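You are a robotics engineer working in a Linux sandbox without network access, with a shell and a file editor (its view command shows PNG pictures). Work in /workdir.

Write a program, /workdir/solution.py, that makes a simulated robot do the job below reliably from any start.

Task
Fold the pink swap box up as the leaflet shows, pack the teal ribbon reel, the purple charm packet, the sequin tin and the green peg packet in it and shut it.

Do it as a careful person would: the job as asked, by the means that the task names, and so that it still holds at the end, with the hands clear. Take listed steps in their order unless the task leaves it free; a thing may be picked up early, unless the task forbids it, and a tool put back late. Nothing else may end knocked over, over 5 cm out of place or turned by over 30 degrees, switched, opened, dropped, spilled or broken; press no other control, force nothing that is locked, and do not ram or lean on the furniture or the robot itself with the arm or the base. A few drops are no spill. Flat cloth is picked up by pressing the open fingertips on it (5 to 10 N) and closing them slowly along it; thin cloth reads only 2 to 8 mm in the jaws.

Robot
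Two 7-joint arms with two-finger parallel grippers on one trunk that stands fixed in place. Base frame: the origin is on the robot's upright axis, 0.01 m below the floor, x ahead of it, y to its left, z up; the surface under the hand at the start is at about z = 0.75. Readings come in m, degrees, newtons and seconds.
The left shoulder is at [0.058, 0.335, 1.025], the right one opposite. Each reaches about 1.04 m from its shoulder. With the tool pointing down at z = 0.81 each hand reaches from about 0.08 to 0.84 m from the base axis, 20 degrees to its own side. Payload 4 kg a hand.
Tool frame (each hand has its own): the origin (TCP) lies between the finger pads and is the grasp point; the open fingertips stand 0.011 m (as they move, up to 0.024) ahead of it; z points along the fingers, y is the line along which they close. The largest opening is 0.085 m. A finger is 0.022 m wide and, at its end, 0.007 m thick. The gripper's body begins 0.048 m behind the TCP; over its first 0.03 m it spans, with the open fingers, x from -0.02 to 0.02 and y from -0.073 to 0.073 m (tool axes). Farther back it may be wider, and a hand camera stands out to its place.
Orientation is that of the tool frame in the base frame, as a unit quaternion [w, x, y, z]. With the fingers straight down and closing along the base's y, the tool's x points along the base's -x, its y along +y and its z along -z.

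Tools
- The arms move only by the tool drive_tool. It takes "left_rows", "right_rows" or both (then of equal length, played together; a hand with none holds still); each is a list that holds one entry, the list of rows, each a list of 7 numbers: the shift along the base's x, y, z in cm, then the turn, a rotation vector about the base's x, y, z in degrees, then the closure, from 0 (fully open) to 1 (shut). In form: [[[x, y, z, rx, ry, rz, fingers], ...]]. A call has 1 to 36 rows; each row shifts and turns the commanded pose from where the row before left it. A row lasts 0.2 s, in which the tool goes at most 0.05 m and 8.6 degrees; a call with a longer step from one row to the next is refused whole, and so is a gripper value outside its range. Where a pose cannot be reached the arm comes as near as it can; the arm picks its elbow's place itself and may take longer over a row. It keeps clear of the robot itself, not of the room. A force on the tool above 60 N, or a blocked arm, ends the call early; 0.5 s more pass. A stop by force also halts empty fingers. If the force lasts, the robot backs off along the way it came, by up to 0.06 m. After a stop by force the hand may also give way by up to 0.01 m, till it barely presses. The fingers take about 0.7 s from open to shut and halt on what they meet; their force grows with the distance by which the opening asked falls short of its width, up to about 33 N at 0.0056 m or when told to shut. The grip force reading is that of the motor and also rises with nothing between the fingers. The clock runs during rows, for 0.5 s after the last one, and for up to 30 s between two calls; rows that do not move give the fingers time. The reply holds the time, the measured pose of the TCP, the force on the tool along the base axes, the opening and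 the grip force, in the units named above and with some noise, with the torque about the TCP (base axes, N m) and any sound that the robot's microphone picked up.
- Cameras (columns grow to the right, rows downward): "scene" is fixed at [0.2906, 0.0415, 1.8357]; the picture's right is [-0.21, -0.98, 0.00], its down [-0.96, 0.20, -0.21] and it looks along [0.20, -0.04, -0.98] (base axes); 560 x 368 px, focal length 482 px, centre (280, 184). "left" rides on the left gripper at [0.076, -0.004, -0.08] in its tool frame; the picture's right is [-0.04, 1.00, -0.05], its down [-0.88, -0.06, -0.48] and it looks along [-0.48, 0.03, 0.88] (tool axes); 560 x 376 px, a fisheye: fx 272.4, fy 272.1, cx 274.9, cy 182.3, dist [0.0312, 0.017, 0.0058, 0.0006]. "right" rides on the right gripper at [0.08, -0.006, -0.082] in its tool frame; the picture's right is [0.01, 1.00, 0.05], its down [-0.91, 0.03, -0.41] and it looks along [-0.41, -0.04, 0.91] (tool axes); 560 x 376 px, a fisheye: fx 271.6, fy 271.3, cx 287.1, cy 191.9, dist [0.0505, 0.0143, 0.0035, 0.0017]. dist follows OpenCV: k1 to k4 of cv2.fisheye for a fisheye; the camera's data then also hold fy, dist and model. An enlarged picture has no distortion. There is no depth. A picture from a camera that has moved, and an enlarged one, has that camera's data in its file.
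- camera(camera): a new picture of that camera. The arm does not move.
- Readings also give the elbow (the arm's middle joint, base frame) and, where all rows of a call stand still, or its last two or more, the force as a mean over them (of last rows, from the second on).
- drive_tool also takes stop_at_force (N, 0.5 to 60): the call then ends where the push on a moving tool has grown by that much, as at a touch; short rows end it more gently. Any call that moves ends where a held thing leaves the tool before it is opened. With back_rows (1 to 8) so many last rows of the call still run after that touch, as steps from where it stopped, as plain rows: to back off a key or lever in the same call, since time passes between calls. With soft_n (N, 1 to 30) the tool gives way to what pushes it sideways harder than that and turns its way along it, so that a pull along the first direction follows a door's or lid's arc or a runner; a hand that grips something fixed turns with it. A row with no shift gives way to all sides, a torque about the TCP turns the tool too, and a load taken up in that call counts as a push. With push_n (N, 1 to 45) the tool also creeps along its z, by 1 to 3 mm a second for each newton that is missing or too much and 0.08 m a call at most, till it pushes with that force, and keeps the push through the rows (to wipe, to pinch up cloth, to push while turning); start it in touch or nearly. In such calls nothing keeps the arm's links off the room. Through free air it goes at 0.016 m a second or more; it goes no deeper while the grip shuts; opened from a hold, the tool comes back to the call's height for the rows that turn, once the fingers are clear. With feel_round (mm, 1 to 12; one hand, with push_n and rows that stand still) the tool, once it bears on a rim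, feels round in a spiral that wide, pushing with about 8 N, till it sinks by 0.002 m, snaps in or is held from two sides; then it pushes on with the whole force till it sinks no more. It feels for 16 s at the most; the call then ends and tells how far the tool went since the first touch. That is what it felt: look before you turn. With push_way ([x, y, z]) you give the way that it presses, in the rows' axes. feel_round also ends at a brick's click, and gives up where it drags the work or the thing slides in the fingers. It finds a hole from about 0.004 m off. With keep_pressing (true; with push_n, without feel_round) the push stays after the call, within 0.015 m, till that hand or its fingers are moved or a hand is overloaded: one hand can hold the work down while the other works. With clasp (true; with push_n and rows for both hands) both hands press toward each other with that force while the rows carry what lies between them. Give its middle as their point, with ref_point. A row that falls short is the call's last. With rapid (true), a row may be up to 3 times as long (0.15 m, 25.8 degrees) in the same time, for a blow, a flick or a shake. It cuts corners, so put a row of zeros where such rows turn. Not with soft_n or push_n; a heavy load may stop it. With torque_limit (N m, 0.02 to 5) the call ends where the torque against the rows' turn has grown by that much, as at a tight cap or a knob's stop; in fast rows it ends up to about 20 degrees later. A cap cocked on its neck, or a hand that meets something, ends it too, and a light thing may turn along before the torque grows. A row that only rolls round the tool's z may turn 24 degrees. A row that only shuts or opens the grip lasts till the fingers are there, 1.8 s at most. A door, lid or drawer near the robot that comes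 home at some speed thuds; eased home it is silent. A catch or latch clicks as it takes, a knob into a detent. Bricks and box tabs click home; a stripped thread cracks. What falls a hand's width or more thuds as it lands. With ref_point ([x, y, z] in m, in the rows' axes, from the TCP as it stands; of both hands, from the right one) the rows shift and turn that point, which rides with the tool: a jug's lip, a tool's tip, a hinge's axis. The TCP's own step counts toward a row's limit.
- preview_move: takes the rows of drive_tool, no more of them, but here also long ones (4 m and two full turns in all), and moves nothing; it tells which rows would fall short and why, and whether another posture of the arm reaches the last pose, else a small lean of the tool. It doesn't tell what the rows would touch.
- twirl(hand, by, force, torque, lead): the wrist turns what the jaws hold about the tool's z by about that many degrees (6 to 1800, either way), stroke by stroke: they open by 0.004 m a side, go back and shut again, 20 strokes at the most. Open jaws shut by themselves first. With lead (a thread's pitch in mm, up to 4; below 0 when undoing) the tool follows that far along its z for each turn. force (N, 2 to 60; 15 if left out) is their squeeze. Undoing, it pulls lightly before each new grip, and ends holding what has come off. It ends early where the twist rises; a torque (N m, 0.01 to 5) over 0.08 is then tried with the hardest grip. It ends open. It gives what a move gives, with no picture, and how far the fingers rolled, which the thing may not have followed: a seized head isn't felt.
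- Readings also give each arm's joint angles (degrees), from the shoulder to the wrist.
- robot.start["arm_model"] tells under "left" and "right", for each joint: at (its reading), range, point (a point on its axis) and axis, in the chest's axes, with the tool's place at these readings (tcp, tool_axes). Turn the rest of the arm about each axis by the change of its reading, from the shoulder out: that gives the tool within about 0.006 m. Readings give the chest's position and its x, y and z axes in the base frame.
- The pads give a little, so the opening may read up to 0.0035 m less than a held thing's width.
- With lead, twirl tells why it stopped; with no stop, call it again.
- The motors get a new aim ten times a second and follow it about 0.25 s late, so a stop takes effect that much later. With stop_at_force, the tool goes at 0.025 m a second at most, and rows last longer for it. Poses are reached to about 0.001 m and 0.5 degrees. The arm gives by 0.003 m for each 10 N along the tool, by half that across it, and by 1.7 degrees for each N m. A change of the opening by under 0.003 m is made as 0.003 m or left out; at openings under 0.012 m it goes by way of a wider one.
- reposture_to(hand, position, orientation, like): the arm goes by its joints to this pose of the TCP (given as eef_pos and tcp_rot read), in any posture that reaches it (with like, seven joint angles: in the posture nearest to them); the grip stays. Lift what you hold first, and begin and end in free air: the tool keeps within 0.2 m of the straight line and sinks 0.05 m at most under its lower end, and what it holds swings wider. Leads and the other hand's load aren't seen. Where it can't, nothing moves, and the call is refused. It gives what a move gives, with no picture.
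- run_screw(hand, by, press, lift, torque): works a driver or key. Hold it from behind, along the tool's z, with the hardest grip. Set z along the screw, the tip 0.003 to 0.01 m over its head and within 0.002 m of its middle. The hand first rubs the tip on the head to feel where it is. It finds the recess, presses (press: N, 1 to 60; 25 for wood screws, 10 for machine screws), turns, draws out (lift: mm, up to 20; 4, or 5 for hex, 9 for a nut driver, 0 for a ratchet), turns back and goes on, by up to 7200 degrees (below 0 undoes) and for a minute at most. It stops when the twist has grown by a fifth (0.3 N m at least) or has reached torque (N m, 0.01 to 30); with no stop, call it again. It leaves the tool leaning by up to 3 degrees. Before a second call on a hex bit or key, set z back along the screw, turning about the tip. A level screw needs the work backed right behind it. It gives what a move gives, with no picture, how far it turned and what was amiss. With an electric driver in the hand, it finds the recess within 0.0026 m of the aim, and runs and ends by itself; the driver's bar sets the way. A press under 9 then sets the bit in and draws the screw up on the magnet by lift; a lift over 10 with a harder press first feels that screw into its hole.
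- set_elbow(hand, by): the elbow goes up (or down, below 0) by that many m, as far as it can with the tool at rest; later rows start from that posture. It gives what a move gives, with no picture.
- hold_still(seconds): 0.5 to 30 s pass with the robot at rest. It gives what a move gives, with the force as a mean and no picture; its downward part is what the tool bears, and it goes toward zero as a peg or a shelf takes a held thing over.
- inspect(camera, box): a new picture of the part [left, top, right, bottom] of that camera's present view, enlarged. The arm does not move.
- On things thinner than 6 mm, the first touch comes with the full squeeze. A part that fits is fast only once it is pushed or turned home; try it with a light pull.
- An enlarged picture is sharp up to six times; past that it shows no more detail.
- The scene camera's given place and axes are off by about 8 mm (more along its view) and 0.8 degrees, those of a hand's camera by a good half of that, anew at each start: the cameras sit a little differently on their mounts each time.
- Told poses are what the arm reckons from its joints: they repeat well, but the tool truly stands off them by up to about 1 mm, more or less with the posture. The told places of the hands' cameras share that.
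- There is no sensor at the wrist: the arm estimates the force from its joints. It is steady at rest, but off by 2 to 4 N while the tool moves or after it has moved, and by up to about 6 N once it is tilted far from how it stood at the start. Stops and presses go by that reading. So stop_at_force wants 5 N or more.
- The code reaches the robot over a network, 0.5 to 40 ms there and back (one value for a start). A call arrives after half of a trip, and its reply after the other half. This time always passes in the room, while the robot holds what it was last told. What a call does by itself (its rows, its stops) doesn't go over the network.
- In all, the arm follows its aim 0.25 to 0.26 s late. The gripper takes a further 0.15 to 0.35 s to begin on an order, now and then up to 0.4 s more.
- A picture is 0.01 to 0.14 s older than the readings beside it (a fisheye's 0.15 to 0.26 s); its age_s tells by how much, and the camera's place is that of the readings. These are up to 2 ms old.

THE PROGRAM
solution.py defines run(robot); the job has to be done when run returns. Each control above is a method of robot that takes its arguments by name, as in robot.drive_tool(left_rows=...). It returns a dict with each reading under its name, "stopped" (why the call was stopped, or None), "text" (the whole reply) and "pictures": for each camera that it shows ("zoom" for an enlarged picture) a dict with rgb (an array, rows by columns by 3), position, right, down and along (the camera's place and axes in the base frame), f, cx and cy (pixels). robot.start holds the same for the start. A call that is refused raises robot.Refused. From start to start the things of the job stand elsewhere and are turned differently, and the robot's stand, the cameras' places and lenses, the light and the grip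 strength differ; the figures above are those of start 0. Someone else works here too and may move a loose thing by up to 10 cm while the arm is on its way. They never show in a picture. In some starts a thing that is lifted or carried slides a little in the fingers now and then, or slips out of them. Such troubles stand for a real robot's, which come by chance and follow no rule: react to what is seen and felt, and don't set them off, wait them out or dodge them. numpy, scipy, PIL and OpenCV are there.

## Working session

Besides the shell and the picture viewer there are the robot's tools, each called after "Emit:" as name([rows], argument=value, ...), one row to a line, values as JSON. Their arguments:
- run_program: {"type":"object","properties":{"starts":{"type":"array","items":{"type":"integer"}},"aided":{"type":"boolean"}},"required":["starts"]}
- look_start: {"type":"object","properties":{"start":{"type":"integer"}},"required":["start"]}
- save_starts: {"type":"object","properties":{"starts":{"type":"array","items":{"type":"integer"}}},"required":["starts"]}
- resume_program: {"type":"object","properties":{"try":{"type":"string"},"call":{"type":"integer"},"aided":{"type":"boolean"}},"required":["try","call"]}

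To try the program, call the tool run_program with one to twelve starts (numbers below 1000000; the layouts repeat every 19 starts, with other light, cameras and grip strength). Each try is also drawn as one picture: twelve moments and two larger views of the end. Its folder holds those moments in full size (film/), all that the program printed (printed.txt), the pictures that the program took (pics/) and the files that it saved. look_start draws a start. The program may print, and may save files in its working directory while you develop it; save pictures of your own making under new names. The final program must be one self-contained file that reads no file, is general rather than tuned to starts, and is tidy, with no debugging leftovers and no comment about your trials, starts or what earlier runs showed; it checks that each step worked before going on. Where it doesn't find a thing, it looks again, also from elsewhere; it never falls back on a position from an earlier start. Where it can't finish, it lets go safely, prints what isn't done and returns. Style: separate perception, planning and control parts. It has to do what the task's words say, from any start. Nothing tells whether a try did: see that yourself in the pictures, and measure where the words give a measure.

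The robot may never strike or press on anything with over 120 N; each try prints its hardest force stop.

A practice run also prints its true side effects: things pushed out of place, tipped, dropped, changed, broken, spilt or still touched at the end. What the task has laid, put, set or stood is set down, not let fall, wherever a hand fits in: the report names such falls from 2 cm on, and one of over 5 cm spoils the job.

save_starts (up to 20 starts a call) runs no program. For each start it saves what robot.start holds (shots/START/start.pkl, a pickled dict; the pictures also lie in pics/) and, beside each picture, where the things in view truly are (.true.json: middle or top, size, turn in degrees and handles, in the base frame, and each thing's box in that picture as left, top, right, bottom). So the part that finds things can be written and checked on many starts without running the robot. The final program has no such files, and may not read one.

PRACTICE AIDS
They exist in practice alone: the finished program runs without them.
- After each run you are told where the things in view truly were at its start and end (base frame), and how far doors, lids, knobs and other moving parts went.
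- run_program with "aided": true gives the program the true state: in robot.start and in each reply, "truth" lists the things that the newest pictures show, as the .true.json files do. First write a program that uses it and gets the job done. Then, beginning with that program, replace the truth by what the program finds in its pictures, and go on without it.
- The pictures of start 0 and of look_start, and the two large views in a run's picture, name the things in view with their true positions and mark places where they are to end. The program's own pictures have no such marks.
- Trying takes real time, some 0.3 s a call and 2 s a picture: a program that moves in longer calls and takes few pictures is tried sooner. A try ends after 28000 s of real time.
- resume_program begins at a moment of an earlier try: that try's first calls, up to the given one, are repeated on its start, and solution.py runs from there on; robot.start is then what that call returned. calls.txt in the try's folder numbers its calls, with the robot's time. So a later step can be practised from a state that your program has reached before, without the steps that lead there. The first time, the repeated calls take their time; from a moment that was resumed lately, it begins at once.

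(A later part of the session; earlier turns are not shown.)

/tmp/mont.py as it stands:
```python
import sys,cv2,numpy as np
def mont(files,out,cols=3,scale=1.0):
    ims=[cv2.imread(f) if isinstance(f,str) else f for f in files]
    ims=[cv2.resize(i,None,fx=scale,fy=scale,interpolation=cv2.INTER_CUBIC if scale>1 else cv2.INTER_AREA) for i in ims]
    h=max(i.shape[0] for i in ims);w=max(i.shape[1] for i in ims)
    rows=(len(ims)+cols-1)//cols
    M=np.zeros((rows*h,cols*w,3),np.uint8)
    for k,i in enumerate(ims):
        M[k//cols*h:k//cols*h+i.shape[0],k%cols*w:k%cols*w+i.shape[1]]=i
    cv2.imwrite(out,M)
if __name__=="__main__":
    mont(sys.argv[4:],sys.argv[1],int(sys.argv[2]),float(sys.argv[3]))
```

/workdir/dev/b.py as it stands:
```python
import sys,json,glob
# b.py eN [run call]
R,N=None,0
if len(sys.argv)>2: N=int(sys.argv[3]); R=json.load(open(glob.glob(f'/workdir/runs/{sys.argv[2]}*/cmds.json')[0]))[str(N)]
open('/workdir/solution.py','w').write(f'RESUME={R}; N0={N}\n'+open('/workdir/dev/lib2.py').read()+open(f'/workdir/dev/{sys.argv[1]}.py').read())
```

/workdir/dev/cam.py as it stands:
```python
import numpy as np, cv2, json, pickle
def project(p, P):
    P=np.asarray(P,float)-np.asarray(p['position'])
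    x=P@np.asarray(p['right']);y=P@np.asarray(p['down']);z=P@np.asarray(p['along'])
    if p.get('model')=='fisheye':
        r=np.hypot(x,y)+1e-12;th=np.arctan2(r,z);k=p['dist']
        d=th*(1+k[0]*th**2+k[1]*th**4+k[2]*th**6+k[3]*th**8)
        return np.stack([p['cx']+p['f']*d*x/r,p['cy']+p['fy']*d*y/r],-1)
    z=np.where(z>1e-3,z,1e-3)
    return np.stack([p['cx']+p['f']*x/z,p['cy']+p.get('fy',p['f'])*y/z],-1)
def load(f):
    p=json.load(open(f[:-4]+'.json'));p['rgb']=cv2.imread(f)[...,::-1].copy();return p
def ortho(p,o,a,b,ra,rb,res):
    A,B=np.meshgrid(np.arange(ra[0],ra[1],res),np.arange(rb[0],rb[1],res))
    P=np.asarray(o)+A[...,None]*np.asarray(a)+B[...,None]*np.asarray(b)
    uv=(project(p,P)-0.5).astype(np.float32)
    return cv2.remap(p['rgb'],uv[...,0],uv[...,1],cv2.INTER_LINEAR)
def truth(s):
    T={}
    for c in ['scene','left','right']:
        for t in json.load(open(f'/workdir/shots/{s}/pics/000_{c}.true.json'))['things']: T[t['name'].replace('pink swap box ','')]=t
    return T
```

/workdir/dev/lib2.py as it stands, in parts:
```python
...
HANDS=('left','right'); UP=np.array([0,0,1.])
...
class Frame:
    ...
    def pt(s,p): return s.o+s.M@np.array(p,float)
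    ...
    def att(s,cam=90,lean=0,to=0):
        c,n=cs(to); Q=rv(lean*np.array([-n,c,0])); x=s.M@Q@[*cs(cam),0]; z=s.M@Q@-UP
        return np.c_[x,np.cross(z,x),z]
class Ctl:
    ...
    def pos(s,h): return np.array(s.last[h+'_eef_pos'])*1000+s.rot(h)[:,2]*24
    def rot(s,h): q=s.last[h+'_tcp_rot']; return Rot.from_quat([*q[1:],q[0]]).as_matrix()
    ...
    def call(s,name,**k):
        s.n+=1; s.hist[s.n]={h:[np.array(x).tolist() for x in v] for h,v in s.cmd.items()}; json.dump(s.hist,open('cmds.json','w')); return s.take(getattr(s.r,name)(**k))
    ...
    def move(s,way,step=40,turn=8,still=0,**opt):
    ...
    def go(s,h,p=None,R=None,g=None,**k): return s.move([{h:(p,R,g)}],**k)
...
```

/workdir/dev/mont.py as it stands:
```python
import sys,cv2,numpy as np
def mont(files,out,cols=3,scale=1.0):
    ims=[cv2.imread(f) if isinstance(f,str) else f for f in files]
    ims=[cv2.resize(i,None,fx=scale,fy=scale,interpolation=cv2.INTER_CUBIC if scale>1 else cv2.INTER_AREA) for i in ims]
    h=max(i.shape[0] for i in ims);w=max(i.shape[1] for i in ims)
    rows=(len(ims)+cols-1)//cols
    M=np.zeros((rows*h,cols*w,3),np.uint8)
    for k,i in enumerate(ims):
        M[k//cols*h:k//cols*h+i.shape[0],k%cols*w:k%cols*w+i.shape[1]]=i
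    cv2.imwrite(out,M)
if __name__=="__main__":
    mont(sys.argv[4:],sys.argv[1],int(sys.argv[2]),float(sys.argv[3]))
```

View /workdir/v/a.png

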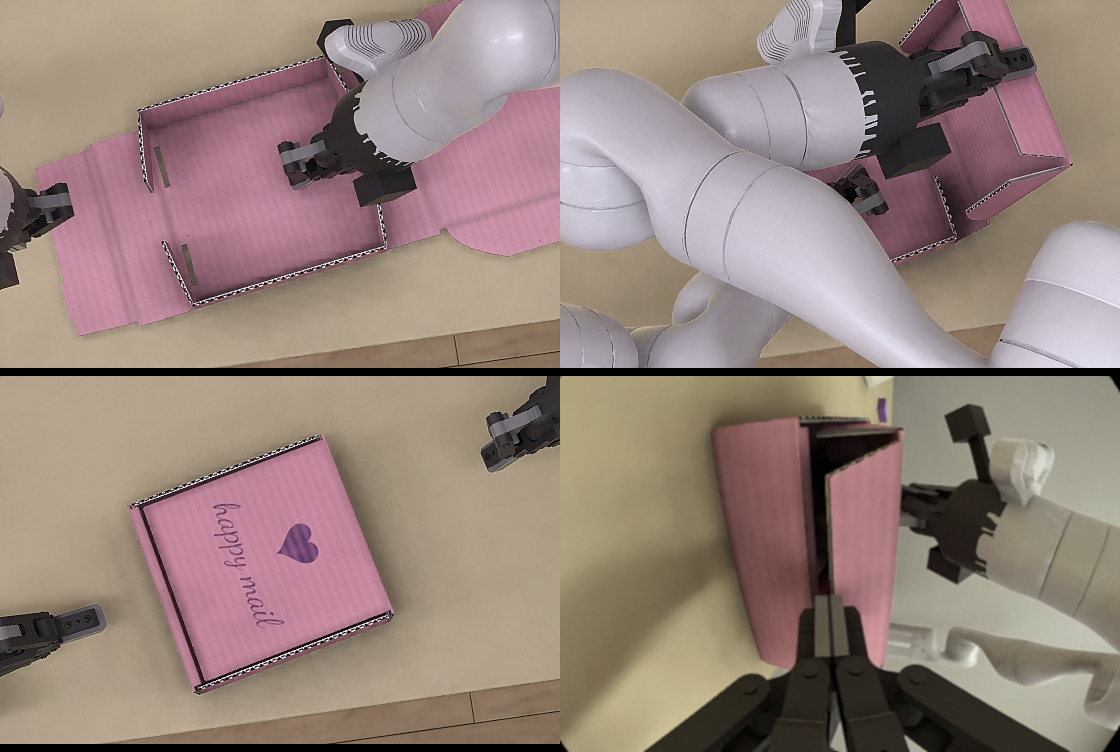

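```bash
cd /workdir && python3 dev/mont.py v/a.png 4 0.8 $(for i in $(seq 0 19); do echo shots/$i/pics/000_scene.png; done); cd dev; python3 -c "
from cam import *
for s in range(19):
    T=truth(s); b=T.get('pink swap box'); 
    f=lambda n:(','.join('%d'%(x*1000) for x in T[n]['centre'][:2]) if n in T else '-')
    print(s,f('pink swap box'),(b['yaw']-90+180)%360-180,'L',f('leaflet'),T.get('leaflet',{}).get('yaw'),T.get('leaflet',{}).get('size'),[f(n) for n in('teal ribbon reel','sequin tin','purple charm packet','green peg packet')])
"
```

```text
0 480,58 94.0 L - None None ['595,382', '426,412', '643,-376', '497,-311']
1 507,-28 94.0 L - None None ['609,172', '328,-415', '825,200', '430,-486']
2 490,122 65.0 L - None None ['768,260', '697,-413', '536,-256', '374,346']
3 651,-78 73.0 L - None None ['571,129', '673,239', '803,-530', '481,-498']
4 403,144 86.0 L - None None ['498,-170', '609,437', '349,444', '589,-348']
5 493,102 111.0 L - None None ['634,286', '363,-269', '834,324', '373,-128']
6 400,136 80.0 L - None None ['402,498', '455,-303', '577,-122', '400,375']
7 518,-134 95.0 L - None None ['554,-576', '460,-522', '684,81', '573,115']
8 506,-81 -99.0 L - None None ['555,-381', '372,-297', '757,379', '627,373']
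9 544,28 84.0 L - None None ['510,476', '438,310', '651,-362', '754,-320']
10 484,-96 -110.0 L - None None ['745,-366', '480,365', '494,484', '454,-385']
11 550,120 125.0 L - None None ['622,-252', '473,-148', '514,512', '616,403']
12 502,56 81.0 L - None None ['709,387', '744,-311', '603,-313', '437,433']
13 562,46 -74.0 L - None None ['639,-229', '695,368', '715,-443', '488,444']
14 520,113 72.0 L - None None ['549,360', '637,348', '814,-235', '635,-285']
15 579,137 120.0 L - None None ['511,513', '561,-271', '384,374', '725,-220']
16 482,17 120.0 L - None None ['474,262', '706,224', '484,-360', '455,-531']
17 584,108 65.0 L - None None ['653,380', '431,220', '607,-224', '559,-327']
18 496,243 100.0 L - None None ['331,603', '644,-121', '375,28', '404,517']
```

View /workdir/v/a.png

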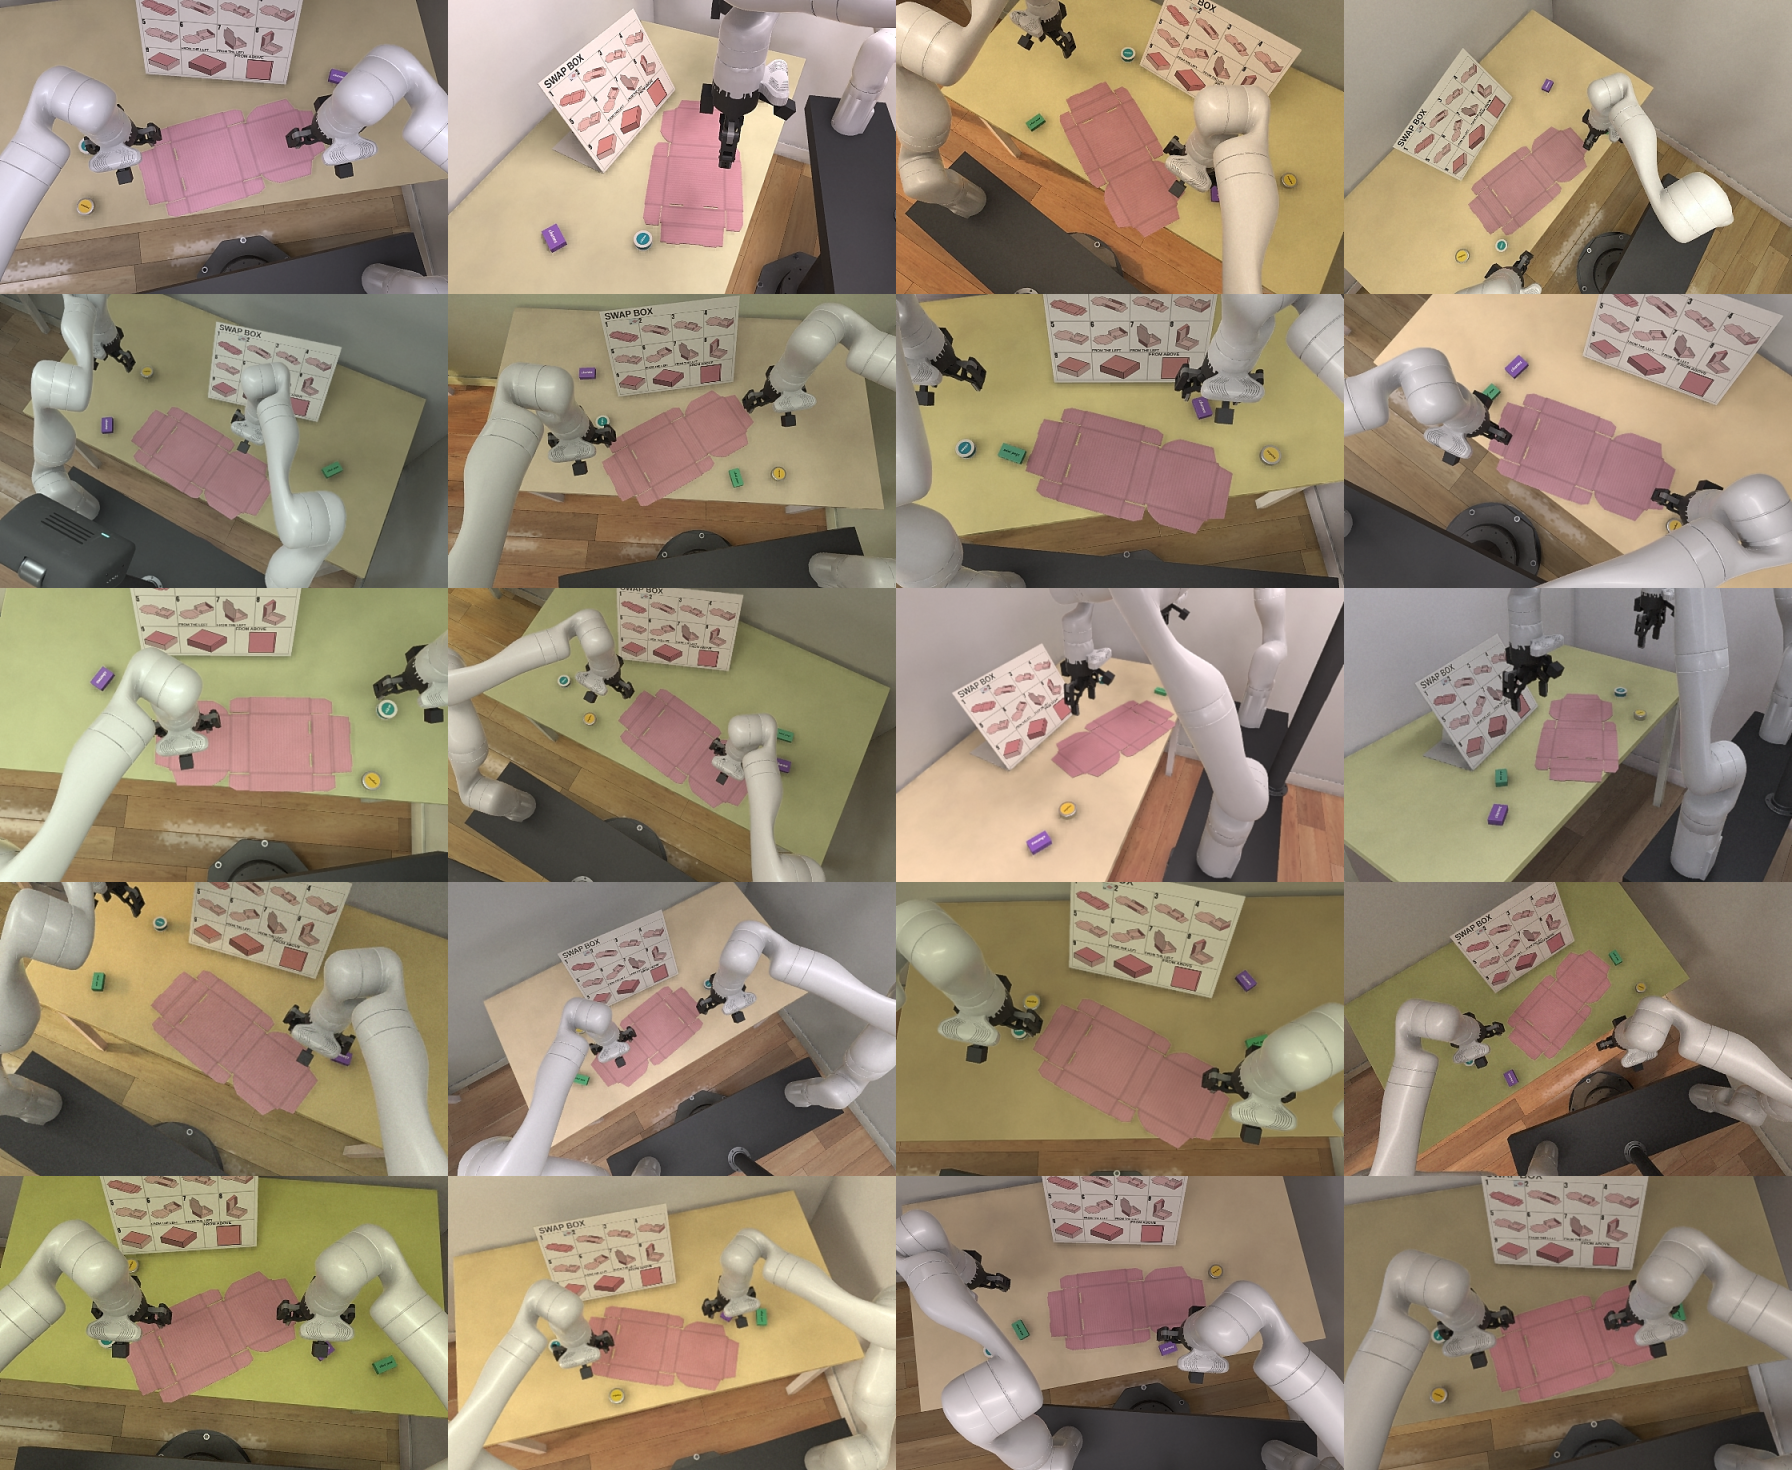

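```bash
cd /workdir && for r in 026_start0 029_start0; do echo "## $r"; cut -c1-170 runs/$r/printed.txt; done; for r in 3 12; do echo "## $r"; grep -E "pin|edge|lifted|off l" runs/034_start$r/printed.txt | cut -c1-150; done
```

```text
## 026_start0
39 edge l 191.5,-0.7,0.0 e 11.0,-0.7,2.4 F 20.0,0.8,9.0 | lbear=78 lfear=80 lside=83 rbear=83 rfear=80 rside=88 | [0 0 1] -176.0 0
40 lifted l 170.0,-0.5,39.7 e 5.6,-0.5,3.1 F 9.8,0.5,5.4 | iwall=42 wtop=14 | [0 0 1] -176.0 0
41 off l 203.1,0.9,29.2 e 0.7,0.9,0.2 F 1.7,0.4,-0.7 | iwall=16 wtop=1 | [0 0 1] -176.0 0
43 under l 158.0,0.2,16.0 e 0.8,0.2,0.5 F 3.6,0.1,-1.9 | iwall=18 wtop=3 | [0 0 1] -176.0 0
44 up l 119.0,0.2,68.2 e 2.0,0.2,0.9 F 6.7,-0.6,1.5 | fwall=27 iwall=46 wtop=17 | [0 0 1] -176.0 0
45 up l 64.0,-0.3,85.9 e -0.5,-0.3,2.1 F 1.2,-0.4,2.9 | fwall=78 iwall=41 lfear=87 lside=82 rfear=88 rside=85 wtop=15 | [0 0 1] -175.0 0
46 rest l 160.7,0.6,75.7 e -0.2,0.6,0.5 F 2.1,0.4,-1.3 | fwall=37 iwall=22 lfear=80 rfear=80 wtop=6 | [0 0 1] -175.0 0
48 top l 94.1,-0.3,65.3 e -0.9,-0.3,0.3 F 2.7,1.0,-1.0 | fwall=83 iwall=24 lfear=88 lside=81 rfear=88 rside=84 wtop=7 | [ 0 -1  1] -175.0 0
49 top l 82.1,-0.2,63.6 e 2.1,-0.2,0.6 F 4.6,-0.3,-0.7 | fwall=91 iwall=29 lfear=92 rfear=93 wtop=11 | [ 0 -1  1] -175.0 0
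50 top l 76.2,-0.3,60.6 e 1.2,-0.3,3.6 F 4.2,0.0,5.0 | fwall=92 iwall=42 lfear=105 rfear=112 rside=83 wtop=21 | [ 0 -1  1] -175.0 0
51 top l 73.3,-0.4,56.8 e 1.3,-0.4,4.8 F 4.1,1.0,6.4 | iwall=43 rfear=113 wtop=38 | [ 0 -1  1] -175.0 0
52 top l 67.2,-1.2,55.7 e 3.2,-1.2,5.7 F 7.9,1.0,9.7 | fwall=93 iwall=40 lfear=107 rfear=118 wtop=45 | [ 0 -1  1] -175.0 0
53 top l 67.2,-1.3,55.0 e 4.2,-1.3,12.0 F 12.1,4.8,21.5 | lside=82 wtop=47 | [ 0 -1  1] -175.0 0
54 top l 67.1,-1.2,54.4 e 4.1,-1.2,17.4 F 14.3,7.7,33.5 | rfear=117 wtop=48 | [ 0 -1  1] -175.0 0
55 top l 74.6,-0.9,58.1 e -2.4,-0.9,3.1 F 0.5,-0.6,2.5 | fwall=84 iwall=39 lfear=88 rfear=89 rside=84 wtop=47 | [ 0 -1  1] -175.0 0
56 top l 72.5,-0.7,50.5 e -4.5,-0.7,8.5 F -2.0,1.3,13.4 | iwall=43 lfear=89 lside=86 rside=86 wtop=68 | [ 0 -1  1] -175.0 0
57 top l 70.5,-0.9,44.3 e -6.5,-0.9,11.3 F -4.5,4.6,17.8 | fwall=87 iwall=44 lside=90 rside=90 wtop=90 | [ 0 -1  1] -175.0 0
61 rest l 159.3,0.1,55.7 e -0.7,0.1,0.7 F 0.4,0.2,-1.6 | fwall=52 iwall=23 lfear=86 lside=88 rfear=87 wtop=45 | [ 0 -1  1] -175.0 0
## 029_start0
62 t l 68.7,-0.3,30.1 e -0.0,-0.3,1.5 F 2.5,1.2,1.5 | fwall=90 iwall=35 lbear=78 lfear=93 lside=89 rbear=83 rside=90 wtop=83 | [0 0 1] -175.0 0
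63 tuck 36.5 0 l 69.6,-0.4,23.8 e -1.4,-0.4,1.9 F 0.9,-0.8,0.9 | iwall=40 lfear=92 lside=90 wtop=92 | [0 0 1] -175.0 0
64 tuck 29.6 5 l 73.7,-0.4,20.3 e -0.8,-0.4,2.7 F 1.5,-0.3,4.4 | fwall=89 iwall=47 lfear=90 wtop=97 | [0 0 1] -175.0 0
   > stopped in row 3 (left hand): the held thing left the tool; the commanded pose is now the measured one
65 tuck 22.0 2 l 77.0,-0.1,19.5 e 0.0,0.0,0.0 F 2.0,-0.5,3.1 | iwall=59 | [0 0 1] -175.0 0
66 tuck 20.3 10 l 79.0,-1.0,19.2 e -1.0,-1.0,1.9 F -2.4,-1.3,2.2 | iwall=64 wtop=95 | [0 0 1] -176.0 0
67 tuck 19.1 20 l 81.5,-1.1,19.6 e -0.5,-1.1,0.2 F -1.1,-0.1,-0.5 | iwall=72 wtop=90 | [2 0 2] -176.0 0
68 tuck 17.7 32 l 82.9,-0.8,20.8 e -0.6,-0.8,0.2 F -1.2,1.0,-1.2 | iwall=80 wtop=85 | [3 0 2] -176.0 0
70 tuck 17.1 31 l 82.9,-0.9,21.0 e -0.6,-0.9,0.3 F 0.2,0.9,0.5 | iwall=82 wtop=83 | [3 0 2] -175.0 0
71 tuck 16.8 30 l 83.1,-1.2,19.6 e -0.4,-1.2,8.9 F 3.6,2.6,16.1 | fwall=90 iwall=87 wtop=80 | [3 0 1] -175.0 0
72 tuck 14.5 22 l 84.3,-1.1,19.9 e 0.8,-1.1,3.2 F 2.8,-0.5,4.5 | iwall=98 wtop=73 | [3 0 1] -175.0 0
73 tuck 16.5 0 l 83.8,-0.3,16.5 e 0.3,-0.3,0.2 F -0.1,-1.9,-3.2 | iwall=101 wtop=78 | [2 0 1] -175.0 0
74 tuck 26.4 0 l 83.9,-0.3,15.7 e 0.4,-0.3,-0.1 F -0.5,-0.3,-2.5 | iwall=100 | [2 0 1] -175.0 0
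## 3
6 off l 40.3,0.4,59.1 e 0.3,0.4,-0.9 F -1.6,-0.0,-1.9 |  | [ -5 -15   2] 178.0 0
12 pin r -13.8,-1.2,3.9 e 4.6,-2.8,15.9 F -0.1,0.0,25.9 |  | [ 1 -1  1] 178.0 0
14 edge l 29.0,-135.5,-0.4 e 4.0,-7.5,3.0 F 0.3,-11.1,1.7 |  | [1 4 1] 180.0 0
15 lifted l 25.0,-115.1,26.7 e 0.0,1.2,-0.3 F -1.4,-1.3,-1.0 | lside=8 | [1 6 1] -180.0 0
16 off l 26.4,-150.0,4.0 e 1.4,1.0,-0.6 F -1.3,-1.0,-0.1 |  | [1 5 1] -180.0 0
## 12
6 off l 40.7,0.1,59.9 e 0.7,0.1,-0.1 F -0.1,-0.3,0.9 |  | [-1 -5  2] 179.0 0
12 pin r -13.9,-0.5,4.2 e 1.9,-3.0,16.2 F -0.1,2.0,29.2 |  | [ 0 -1  1] 179.0 0
14 edge l 28.3,-136.1,-0.0 e 3.3,-8.1,3.4 F 2.0,-11.4,2.1 |  | [1 3 1] 179.0 0
15 lifted l 24.8,-114.9,26.1 e -0.2,1.3,-0.9 F 0.2,1.4,0.9 | lside=3 | [2 5 1] 180.0 0
16 off l 25.4,-151.3,4.8 e 0.4,-0.3,0.2 F -0.0,1.1,-0.1 |  | [2 4 1] 180.0 0
```

```bash
cd /workdir && cat > dev/e27.py <<'E'
def run(robot):
    C=Ctl(robot); W=C.F=Frame([0,0,0],90)
    def shot(*cams):
        for c in cams: C.call('camera',camera=c)
    C.move([{h:(np.array([*C.cmd[h][0][:2],max(1130,C.cmd[h][0][2])]),) for h in HANDS},{h:(np.array([450,s*300,1130]),) for h,s in zip(HANDS,(1,-1))}])
    for h,s in zip(HANDS,(1,-1)):
        R=W.att(270,30,90); q=Rot.from_matrix(R).as_quat()
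        C.call('reposture_to',hand=h,position=[0.45,s*0.30,1.17],orientation=[float(x) for x in(q[3],*q[:3])],like=[0,0,0,80,0,70,0])
        C.cmd[h][:2]=C.pos(h),C.rot(h); print(C.last[h+'_joint angles'],C.last['time_s'])
    shot('scene','left','right')
    b=C.T['pink swap box']; c=np.array(b['centre'])*1000; F=Frame(c,b['yaw']-90); m=F.pt((-70,0,0))
    for h,s in zip(HANDS,(1,-1)):
        back=list(C.cmd[h])
        C.go(h,np.array([min(m[0],520)-40,m[1]+s*40,c[2]+220]),W.att(270,10,90),0,still=2); shot(h); print(C.last[h+'_joint angles'])
        C.go(h,np.array([min(m[0],520)-40,m[1]+s*60,c[2]+150]),W.att(270+s*100,10,90),0,still=2); shot(h); print(C.last[h+'_joint angles'])
        C.go(h,*back)
    json.dump(C.T,open('truth.json','w'))
E
python3 dev/b.py e27
```

```text
(no output)
```

Emit:
run_program(starts=[20,21,22,23,25,27,29,30,32,34,35,37], aided=true)

```text
start 20: the program ran to its end; ended at 40 s after 16 calls; force stops 0; side effects: none; picture: runs/046_start20/film.png
truly, at the start (base frame, m): pink swap box middle [0.507, -0.028, 0.746], turned -176.0 degrees; teal ribbon reel middle [0.609, 0.172, 0.754], turned -108.0 degrees; pink swap box inside top [0.507, -0.03, 0.747], turned -176.0 degrees; purple charm packet middle [0.825, 0.2, 0.753], turned 134.0 degrees; sequin tin middle [0.328, -0.415, 0.754], turned 6.0 degrees; green peg packet middle [0.43, -0.486, 0.754], turned 22.0 degrees; pink swap box lid flap middle [0.531, -0.344, 0.746], turned to 0.0 degrees (shut 90.0, open 0.0); pink swap box lid middle [0.523, -0.244, 0.746], turned to 0.0 degrees (shut 90.0, open 0.0); pink swap box right lid wing middle [0.428, -0.254, 0.746], turned to 0.0 degrees (shut 90.0, open 0.0); pink swap box left lid wing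 middle [0.619, -0.24, 0.746], turned to 0.0 degrees (shut 90.0, open 0.0); leaflet middle [0.784, -0.244, 0.877], turned -110.0 degrees; pink swap box back wall middle [0.516, -0.139, 0.746], turned to -0.0 degrees (shut 90.0, open 0.0); pink swap box right back ear middle [0.41, -0.146, 0.746], turned to 0.0 degrees (shut 90.0, open 0.0); pink swap box left back ear middle [0.621, -0.13, 0.746], turned to 0.0 degrees (shut 90.0, open 0.0)
truly, at the end (base frame, m): pink swap box middle [0.507, -0.028, 0.746], turned -176.0 degrees; teal ribbon reel middle [0.609, 0.172, 0.754], turned -108.0 degrees; pink swap box inside top [0.507, -0.03, 0.747], turned -176.0 degrees; purple charm packet middle [0.825, 0.2, 0.753], turned 134.0 degrees; sequin tin middle [0.328, -0.415, 0.754], turned 6.0 degrees; green peg packet middle [0.43, -0.486, 0.754], turned 22.0 degrees; pink swap box right lid wing middle [0.428, -0.254, 0.746], turned to 0.0 degrees (shut 90.0, open 0.0); pink swap box lid flap middle [0.531, -0.344, 0.746], turned to 0.0 degrees (shut 90.0, open 0.0); pink swap box lid middle [0.523, -0.244, 0.746], turned to 0.0 degrees (shut 90.0, open 0.0)
truly, parts that move: pink swap box lid flap turns from 90 (shut) to 0 (open) degrees: 0 at the start, 0 to 0 on the way, 0 at the end; pink swap box lid turns from 90 (shut) to 0 (open) degrees: 0 at the start, 0 to 0 on the way, 0 at the end; pink swap box right lid wing turns from 90 (shut) to 0 (open) degrees: 0 at the start, 0 to 0 on the way, 0 at the end; pink swap box left lid wing turns from 90 (shut) to 0 (open) degrees: 0 at the start, 0 to 0 on the way, 0 at the end; pink swap box back wall turns from 90 (shut) to 0 (open) degrees: -0 at the start, -0 to -0 on the way, -0 at the end; pink swap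 box right back ear turns from 90 (shut) to 0 (open) degrees: 0 at the start, 0 to 0 on the way, 0 at the end; pink swap box left back ear turns from 90 (shut) to 0 (open) degrees: 0 at the start, 0 to 0 on the way, 0 at the end; pink swap box inner wall turns from 90 (shut) to 0 (open) degrees: 0 at the start, 0 to 0 on the way, 0 at the end
   > head pan, tilt: [-9.9, 54.6]
   > head pan, tilt: [-9.8, 54.6]
   > head pan, tilt: [-9.9, 54.6]
[-10.4, -10.7, -13.3, 100.4, -0.8, 59.9, -2.9] 12.3
   > head pan, tilt: [-9.9, 54.6]
[-9.2, -10.6, -12.2, 100.3, -0.7, 60.0, -3.3] 21.1
   > head pan, tilt: [-9.9, 54.6]
[29.1, 36.2, -33.8, 73.2, 29.0, 71.9, -65.2]
   > head pan, tilt: [-9.9, 54.6]
[39.7, 34.4, -10.1, 84.5, 15.8, 55.6, -156.3]
   > head pan, tilt: [-9.8, 54.6]
   > head pan, tilt: [-9.9, 54.6]
[6.4, 18.9, -29.4, 98.4, 17.7, 57.6, -42.2]
   > head pan, tilt: [-9.9, 54.6]
[23.3, 20.6, -3.6, 107.7, 8.6, 43.1, -132.5]
   > head pan, tilt: [-9.8, 54.6]

start 21: the program ran to its end; ended at 39 s after 16 calls; force stops 0; side effects: none; picture: runs/046_start21/film.png
truly, at the start (base frame, m): pink swap box middle [0.49, 0.123, 0.738], turned 155.0 degrees; teal ribbon reel middle [0.768, 0.26, 0.746], turned 122.0 degrees; pink swap box inside top [0.489, 0.121, 0.739], turned 155.0 degrees; purple charm packet middle [0.536, -0.256, 0.745], turned 35.0 degrees; sequin tin middle [0.697, -0.413, 0.746], turned 55.0 degrees; green peg packet middle [0.374, 0.346, 0.745], turned 167.0 degrees; pink swap box left lid wing middle [0.482, -0.117, 0.738], turned to 0.0 degrees (shut 90.0, open 0.0); pink swap box left back ear middle [0.538, -0.022, 0.738], turned to 0.0 degrees (shut 90.0, open 0.0); pink swap box lid middle [0.397, -0.073, 0.738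], turned to 0.0 degrees (shut 90.0, open 0.0); pink swap box lid flap middle [0.354, -0.164, 0.738], turned to 0.0 degrees (shut 90.0, open 0.0); pink swap box front wall middle [0.537, 0.223, 0.738], turned to -0.0 degrees (shut 90.0, open 0.0); pink swap box wall top middle [0.549, 0.247, 0.738], turned to -0.0 degrees (shut 90.0, open 0.0); pink swap box right front ear middle [0.442, 0.269, 0.738], turned to -0.0 degrees (shut 90.0, open 0.0); pink swap box inner wall middle [0.56, 0.272, 0.738], turned to 0.0 degrees (shut 90.0, open 0.0); pink swap box back wall middle [0.442, 0.022, 0.738], turned to -0.0 degrees (shut 90.0, open 0.0); pink swap box right side middle [0.394, 0.168, 0.738], turned to 0.0 degrees (shut 90.0, open 0.0)
truly, at the end (base frame, m): pink swap box middle [0.49, 0.123, 0.738], turned 155.0 degrees; teal ribbon reel middle [0.768, 0.26, 0.746], turned 122.0 degrees; pink swap box inside top [0.489, 0.121, 0.739], turned 155.0 degrees; purple charm packet middle [0.536, -0.256, 0.745], turned 35.0 degrees; sequin tin middle [0.697, -0.413, 0.746], turned 55.0 degrees; green peg packet middle [0.374, 0.346, 0.745], turned 167.0 degrees; pink swap box right front ear middle [0.442, 0.269, 0.738], turned to -0.0 degrees (shut 90.0, open 0.0); pink swap box wall top middle [0.549, 0.247, 0.738], turned to -0.0 degrees (shut 90.0, open 0.0); pink swap box inner wall middle [0.56, 0.272, 0.738], turned to 0.0 degrees (shut 90.0, open 0.0); pink swap box front wall middle [0.537, 0.223, 0.738], turned to -0.0 degrees (shut 90.0, open 0.0)
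truly, parts that move: pink swap box left lid wing turns from 90 (shut) to 0 (open) degrees: 0 at the start, 0 to 0 on the way, 0 at the end; pink swap box left back ear turns from 90 (shut) to 0 (open) degrees: 0 at the start, 0 to 0 on the way, 0 at the end; pink swap box lid turns from 90 (shut) to 0 (open) degrees: 0 at the start, 0 to 0 on the way, 0 at the end; pink swap box lid flap turns from 90 (shut) to 0 (open) degrees: 0 at the start, 0 to 0 on the way, 0 at the end; pink swap box front wall turns from 90 (shut) to 0 (open) degrees: -0 at the start, -0 to -0 on the way, -0 at the end; pink swap box wall top turns from 90 (shut) to 0 (open) degrees: -0 at the start, -0 to -0 on the way, -0 at the end; pink swap box right front ear turns from 90 (shut) to 0 (open) degrees: -0 at the start, -0 to -0 on the way, -0 at the end; pink swap box inner wall turns from 90 (shut) to 0 (open) degrees: 0 at the start, 0 to 0 on the way, 0 at the end
[-14.3, -10.8, -15.9, 100.4, -2.4, 60.0, -1.6] 10.9
[-13.5, -10.6, -15.6, 100.2, -1.8, 60.2, -2.0] 20.1
[8.7, 17.9, -36.7, 102.5, 20.7, 57.2, -53.7]
[26.7, 18.9, -10.0, 112.7, 13.6, 41.3, -145.7]
[25.0, 29.1, -37.5, 87.7, 28.6, 65.6, -69.6]
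[40.0, 27.7, -10.6, 98.0, 16.6, 49.1, -159.5]

start 22: the program ran to its end; ended at 42 s after 16 calls; force stops 0; side effects: none; picture: runs/046_start22/film.png
truly, at the start (base frame, m): pink swap box middle [0.651, -0.078, 0.732], turned 163.0 degrees; teal ribbon reel middle [0.571, 0.129, 0.74], turned -70.0 degrees; pink swap box inside top [0.65, -0.08, 0.733], turned 163.0 degrees; purple charm packet middle [0.803, -0.53, 0.739], turned -82.0 degrees; sequin tin middle [0.673, 0.239, 0.739], turned -127.0 degrees; green peg packet middle [0.481, -0.498, 0.739], turned -66.0 degrees; pink swap box lid flap middle [0.558, -0.382, 0.732], turned to 0.0 degrees (shut 90.0, open 0.0); pink swap box lid middle [0.588, -0.285, 0.732], turned to 0.0 degrees (shut 90.0, open 0.0); pink swap box right front ear middle [0.583, 0.06, 0.732], turned to -0.0 degrees (shut 90.0, open 0.0); pink swap box right side middle [0.55, -0.047, 0.732], turned to 0.0 degrees (shut 90.0, open 0.0); pink swap box right lid wing middle [0.495, -0.26, 0.732], turned to 0.0 degrees (shut 90.0, open 0.0); pink swap box left lid wing middle [0.678, -0.316, 0.732], turned to 0.0 degrees (shut 90.0, open 0.0); pink swap box back wall middle [0.618, -0.184, 0.732], turned to -0.0 degrees (shut 90.0, open 0.0); pink swap box right back ear middle [0.518, -0.153, 0.732], turned to 0.0 degrees (shut 90.0, open 0.0); pink swap box front wall middle [0.683, 0.028, 0.732], turned to -0.0 degrees (shut 90.0, open 0.0); pink swap box wall top middle [0.691, 0.054, 0.732], turned to -0.0 degrees (shut 90.0, open 0.0)
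truly, at the end (base frame, m): pink swap box middle [0.651, -0.078, 0.732], turned 163.0 degrees; teal ribbon reel middle [0.571, 0.129, 0.74], turned -70.0 degrees; pink swap box inside top [0.65, -0.08, 0.733], turned 163.0 degrees; purple charm packet middle [0.803, -0.53, 0.739], turned -82.0 degrees; sequin tin middle [0.673, 0.239, 0.739], turned -127.0 degrees; green peg packet middle [0.481, -0.498, 0.739], turned -66.0 degrees; pink swap box right lid wing middle [0.495, -0.26, 0.732], turned to 0.0 degrees (shut 90.0, open 0.0)
truly, parts that move: pink swap box lid flap turns from 90 (shut) to 0 (open) degrees: 0 at the start, 0 to 0 on the way, 0 at the end; pink swap box lid turns from 90 (shut) to 0 (open) degrees: 0 at the start, 0 to 0 on the way, 0 at the end; pink swap box right front ear turns from 90 (shut) to 0 (open) degrees: -0 at the start, -0 to -0 on the way, -0 at the end; pink swap box right side turns from 90 (shut) to 0 (open) degrees: 0 at the start, 0 to 0 on the way, 0 at the end; pink swap box right lid wing turns from 90 (shut) to 0 (open) degrees: 0 at the start, 0 to 0 on the way, 0 at the end; pink swap box left lid wing turns from 90 (shut) to 0 (open) degrees: 0 at the start, 0 to 0 on the way, 0 at the end; pink swap box back wall turns from 90 (shut) to 0 (open) degrees: -0 at the start, -0 to -0 on the way, -0 at the end; pink swap box right back ear turns from 90 (shut) to 0 (open) degrees: 0 at the start, 0 to 0 on the way, 0 at the end
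[-16.1, -10.7, -17.7, 100.1, -2.2, 60.2, -1.4] 13.7
[-11.8, -10.8, -14.3, 100.4, -1.2, 59.9, -3.0] 22.8
[33.1, 42.8, -36.3, 65.0, 33.9, 75.1, -68.8]
[41.6, 40.7, -13.2, 75.9, 19.2, 59.2, -160.7]
[2.3, 17.8, -25.2, 102.0, 14.5, 53.5, -33.4]
[17.4, 20.7, -1.8, 110.9, 5.9, 39.0, -123.2]

start 23: the program ran to its end; ended at 40 s after 16 calls; force stops 0; side effects: none; picture: runs/046_start23/film.png
truly, at the start (base frame, m): pink swap box middle [0.403, 0.144, 0.74], turned 176.0 degrees; teal ribbon reel middle [0.498, -0.17, 0.748], turned 130.0 degrees; pink swap box inside top [0.403, 0.143, 0.742], turned 176.0 degrees; purple charm packet middle [0.349, 0.444, 0.748], turned -146.0 degrees; sequin tin middle [0.609, 0.437, 0.749], turned -64.0 degrees; green peg packet middle [0.589, -0.348, 0.748], turned 144.0 degrees; pink swap box lid middle [0.387, -0.071, 0.74], turned to 0.0 degrees (shut 90.0, open 0.0); pink swap box back wall middle [0.395, 0.034, 0.74], turned to -0.0 degrees (shut 90.0, open 0.0); pink swap box right lid wing middle [0.292, -0.067, 0.74], turned to 0.0 degrees (shut 90.0, open 0.0); pink swap box left lid wing middle [0.482, -0.082, 0.74], turned to 0.0 degrees (shut 90.0, open 0.0); pink swap box right back ear middle [0.29, 0.042, 0.74], turned to 0.0 degrees (shut 90.0, open 0.0); pink swap box lid flap middle [0.38, -0.172, 0.74], turned to 0.0 degrees (shut 90.0, open 0.0); pink swap box left back ear middle [0.5, 0.027, 0.74], turned to 0.0 degrees (shut 90.0, open 0.0); pink swap box inner wall middle [0.416, 0.309, 0.74], turned to 0.0 degrees (shut 90.0, open 0.0); pink swap box wall top middle [0.414, 0.282, 0.74], turned to -0.0 degrees (shut 90.0, open 0.0); pink swap box front wall middle [0.412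, 0.255, 0.74], turned to -0.0 degrees (shut 90.0, open 0.0)
truly, at the end (base frame, m): pink swap box middle [0.403, 0.144, 0.74], turned 176.0 degrees; teal ribbon reel middle [0.498, -0.17, 0.748], turned 130.0 degrees; pink swap box inside top [0.403, 0.143, 0.742], turned 176.0 degrees; purple charm packet middle [0.349, 0.444, 0.748], turned -146.0 degrees; sequin tin middle [0.609, 0.437, 0.749], turned -64.0 degrees; green peg packet middle [0.589, -0.348, 0.748], turned 144.0 degrees; pink swap box inner wall middle [0.416, 0.309, 0.74], turned to 0.0 degrees (shut 90.0, open 0.0); pink swap box wall top middle [0.414, 0.282, 0.74], turned to -0.0 degrees (shut 90.0, open 0.0); pink swap box front wall middle [0.412, 0.255, 0.74], turned to -0.0 degrees (shut 90.0, open 0.0); pink swap box left front ear middle [0.517, 0.249, 0.74], turned to -0.0 degrees (shut 90.0, open 0.0)
truly, parts that move: pink swap box lid turns from 90 (shut) to 0 (open) degrees: 0 at the start, 0 to 0 on the way, 0 at the end; pink swap box back wall turns from 90 (shut) to 0 (open) degrees: -0 at the start, -0 to -0 on the way, -0 at the end; pink swap box right lid wing turns from 90 (shut) to 0 (open) degrees: 0 at the start, 0 to 0 on the way, 0 at the end; pink swap box left lid wing turns from 90 (shut) to 0 (open) degrees: 0 at the start, 0 to 0 on the way, 0 at the end; pink swap box right back ear turns from 90 (shut) to 0 (open) degrees: 0 at the start, 0 to 0 on the way, 0 at the end; pink swap box lid flap turns from 90 (shut) to 0 (open) degrees: 0 at the start, 0 to 0 on the way, 0 at the end; pink swap box left back ear turns from 90 (shut) to 0 (open) degrees: 0 at the start, 0 to 0 on the way, 0 at the end; pink swap box inner wall turns from 90 (shut) to 0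 (open) degrees: 0 at the start, 0 to 0 on the way, 0 at the end
[-13.9, -10.7, -15.8, 100.3, -2.1, 60.0, -1.8] 10.8
[-13.0, -10.6, -15.2, 100.1, -1.7, 60.2, -2.0] 20.4
[4.4, 10.0, -42.7, 111.8, 17.1, 54.9, -55.4]
[21.7, 12.8, -20.2, 121.9, 16.9, 39.8, -153.7]
[27.7, 26.8, -42.9, 92.4, 30.0, 66.1, -79.0]
[45.2, 24.8, -13.5, 102.9, 18.5, 49.1, -169.0]

start 25: the program ran to its end; ended at 42 s after 16 calls; force stops 0; side effects: none; picture: runs/046_start25/film.png
truly, at the start (base frame, m): pink swap box middle [0.4, 0.136, 0.746], turned 170.0 degrees; teal ribbon reel middle [0.402, 0.498, 0.755], turned 150.0 degrees; pink swap box inside top [0.4, 0.134, 0.748], turned 170.0 degrees; purple charm packet middle [0.577, -0.122, 0.754], turned -158.0 degrees; sequin tin middle [0.455, -0.303, 0.754], turned -136.0 degrees; green peg packet middle [0.4, 0.375, 0.753], turned -105.0 degrees; pink swap box left lid wing middle [0.455, -0.097, 0.746], turned to 0.0 degrees (shut 90.0, open 0.0); pink swap box left back ear middle [0.484, 0.009, 0.746], turned to 0.0 degrees (shut 90.0, open 0.0); pink swap box lid middle [0.361, -0.077, 0.746], turned to -0.0 degrees (shut 90.0, open 0.0); pink swap box lid flap middle [0.343, -0.176, 0.746], turned to 0.0 degrees (shut 90.0, open 0.0); pink swap box back wall middle [0.38, 0.027, 0.746], turned to -0.0 degrees (shut 90.0, open 0.0); leaflet middle [0.734, 0.093, 0.877], turned -85.0 degrees; pink swap box left side middle [0.504, 0.117, 0.746], turned to -0.0 degrees (shut 90.0, open 0.0); pink swap box inner wall middle [0.429, 0.299, 0.746], turned to 0.0 degrees (shut 90.0, open 0.0); pink swap box right lid wing middle [0.267, -0.063, 0.746], turned to 0.0 degrees (shut 90.0, open 0.0);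 pink swap box wall top middle [0.425, 0.272, 0.746], turned to -0.0 degrees (shut 90.0, open 0.0)
truly, at the end (base frame, m): pink swap box middle [0.4, 0.136, 0.746], turned 170.0 degrees; teal ribbon reel middle [0.402, 0.498, 0.755], turned 150.0 degrees; pink swap box inside top [0.4, 0.134, 0.748], turned 170.0 degrees; purple charm packet middle [0.577, -0.122, 0.754], turned -158.0 degrees; sequin tin middle [0.455, -0.303, 0.754], turned -136.0 degrees; green peg packet middle [0.4, 0.375, 0.753], turned -105.0 degrees; pink swap box inner wall middle [0.429, 0.299, 0.746], turned to 0.0 degrees (shut 90.0, open 0.0); pink swap box wall top middle [0.425, 0.272, 0.746], turned to -0.0 degrees (shut 90.0, open 0.0); pink swap box front wall middle [0.42, 0.245, 0.746], turned to -0.0 degrees (shut 90.0, open 0.0); pink swap box left front ear middle [0.524, 0.228, 0.746], turned to -0.0 degrees (shut 90.0, open 0.0); pink swap box right front ear middle [0.316, 0.265, 0.746], turned to -0.0 degrees (shut 90.0, open 0.0)
truly, parts that move: pink swap box left lid wing turns from 90 (shut) to 0 (open) degrees: 0 at the start, 0 to 0 on the way, 0 at the end; pink swap box left back ear turns from 90 (shut) to 0 (open) degrees: 0 at the start, 0 to 0 on the way, 0 at the end; pink swap box lid turns from 90 (shut) to 0 (open) degrees: -0 at the start, -0 to -0 on the way, -0 at the end; pink swap box lid flap turns from 90 (shut) to 0 (open) degrees: 0 at the start, 0 to 0 on the way, 0 at the end; pink swap box back wall turns from 90 (shut) to 0 (open) degrees: -0 at the start, -0 to -0 on the way, -0 at the end; pink swap box left side turns from 90 (shut) to 0 (open) degrees: -0 at the start, -0 to -0 on the way, -0 at the end; pink swap box inner wall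 turns from 90 (shut) to 0 (open) degrees: 0 at the start, 0 to 0 on the way, 0 at the end; pink swap box right lid wing turns from 90 (shut) to 0 (open) degrees: 0 at the start, 0 to 0 on the way, 0 at the end
[-10.5, -10.5, -13.3, 100.1, -1.1, 60.4, -2.7] 12.4
[-13.3, -10.5, -15.5, 100.1, -1.8, 60.1, -1.9] 21.8
[7.3, 8.9, -41.6, 111.7, 16.6, 55.9, -57.3]
[21.0, 12.1, -23.5, 121.7, 17.8, 41.5, -156.8]
[26.7, 25.2, -44.4, 93.8, 29.5, 66.7, -79.9]
[44.1, 23.0, -15.4, 104.8, 19.0, 49.1, -170.4]

start 27: the program ran to its end; ended at 40 s after 16 calls; force stops 0; side effects: none; picture: runs/046_start27/film.png
truly, at the start (base frame, m): pink swap box middle [0.506, -0.081, 0.744], turned -9.0 degrees; teal ribbon reel middle [0.555, -0.381, 0.753], turned -37.0 degrees; pink swap box inside top [0.507, -0.079, 0.746], turned -9.0 degrees; purple charm packet middle [0.757, 0.379, 0.752], turned 137.0 degrees; sequin tin middle [0.372, -0.297, 0.752], turned 35.0 degrees; green peg packet middle [0.627, 0.373, 0.751], turned -50.0 degrees; pink swap box lid middle [0.54, 0.133, 0.744], turned to 0.0 degrees (shut 90.0, open 0.0); pink swap box left lid wing middle [0.446, 0.151, 0.744], turned to 0.0 degrees (shut 90.0, open 0.0); pink swap box lid flap middle [0.556, 0.233, 0.744], turned to 0.0 degrees (shut 90.0, open 0.0); pink swap box wall top middle [0.485, -0.217, 0.744], turned to -0.0 degrees (shut 90.0, open 0.0); pink swap box inner wall middle [0.481, -0.244, 0.744], turned to 0.0 degrees (shut 90.0, open 0.0); pink swap box front wall middle [0.489, -0.19, 0.744], turned to -0.0 degrees (shut 90.0, open 0.0); pink swap box right lid wing middle [0.635, 0.121, 0.744], turned to 0.0 degrees (shut 90.0, open 0.0); pink swap box right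 front ear middle [0.593, -0.208, 0.744], turned to -0.0 degrees (shut 90.0, open 0.0); pink swap box back wall middle [0.524, 0.029, 0.744], turned to -0.0 degrees (shut 90.0, open 0.0); pink swap box left front ear middle [0.385, -0.175, 0.744], turned to -0.0 degrees (shut 90.0, open 0.0)
truly, at the end (base frame, m): pink swap box middle [0.506, -0.081, 0.744], turned -9.0 degrees; teal ribbon reel middle [0.555, -0.381, 0.753], turned -37.0 degrees; pink swap box inside top [0.507, -0.079, 0.746], turned -9.0 degrees; purple charm packet middle [0.757, 0.379, 0.752], turned 137.0 degrees; sequin tin middle [0.372, -0.297, 0.752], turned 35.0 degrees; green peg packet middle [0.627, 0.373, 0.751], turned -50.0 degrees; pink swap box inner wall middle [0.481, -0.244, 0.744], turned to 0.0 degrees (shut 90.0, open 0.0); pink swap box wall top middle [0.485, -0.217, 0.744], turned to -0.0 degrees (shut 90.0, open 0.0); pink swap box front wall middle [0.489, -0.19, 0.744], turned to -0.0 degrees (shut 90.0, open 0.0); pink swap box lid flap middle [0.556, 0.233, 0.744], turned to 0.0 degrees (shut 90.0, open 0.0); pink swap box left front ear middle [0.385, -0.175, 0.744], turned to -0.0 degrees (shut 90.0, open 0.0)
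truly, parts that move: pink swap box lid turns from 90 (shut) to 0 (open) degrees: 0 at the start, 0 to 0 on the way, 0 at the end; pink swap box left lid wing turns from 90 (shut) to 0 (open) degrees: 0 at the start, 0 to 0 on the way, 0 at the end; pink swap box lid flap turns from 90 (shut) to 0 (open) degrees: 0 at the start, 0 to 0 on the way, 0 at the end; pink swap box wall top turns from 90 (shut) to 0 (open) degrees: -0 at the start, -0 to -0 on the way, -0 at the end; pink swap box inner wall turns from 90 (shut) to 0 (open) degrees: 0 at the start, 0 to 0 on the way, 0 at the end; pink swap box front wall turns from 90 (shut) to 0 (open) degrees: -0 at the start, -0 to -0 on the way, -0 at the end; pink swap box right lid wing turns from 90 (shut) to 0 (open) degrees: 0 at the start, 0 to 0 on the way, 0 at the end; pink swap box right front ear turns from 90 (shut) to 0 (open) degrees: -0 at the start, -0 to -0 on the way, -0 at the end
[-12.5, -10.5, -15.1, 100.0, -1.2, 60.4, -2.8] 11.9
[-13.9, -10.6, -16.0, 100.1, -1.7, 60.2, -2.1] 20.8
[19.1, 28.4, -32.6, 86.0, 24.8, 64.5, -57.4]
[33.8, 28.0, -6.3, 95.9, 12.7, 49.1, -147.1]
[15.6, 26.7, -33.3, 88.6, 24.1, 63.3, -55.3]
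[31.8, 26.4, -5.5, 98.7, 11.4, 47.7, -143.8]

start 29: the program ran to its end; ended at 39 s after 16 calls; force stops 0; side effects: none; picture: runs/046_start29/film.png
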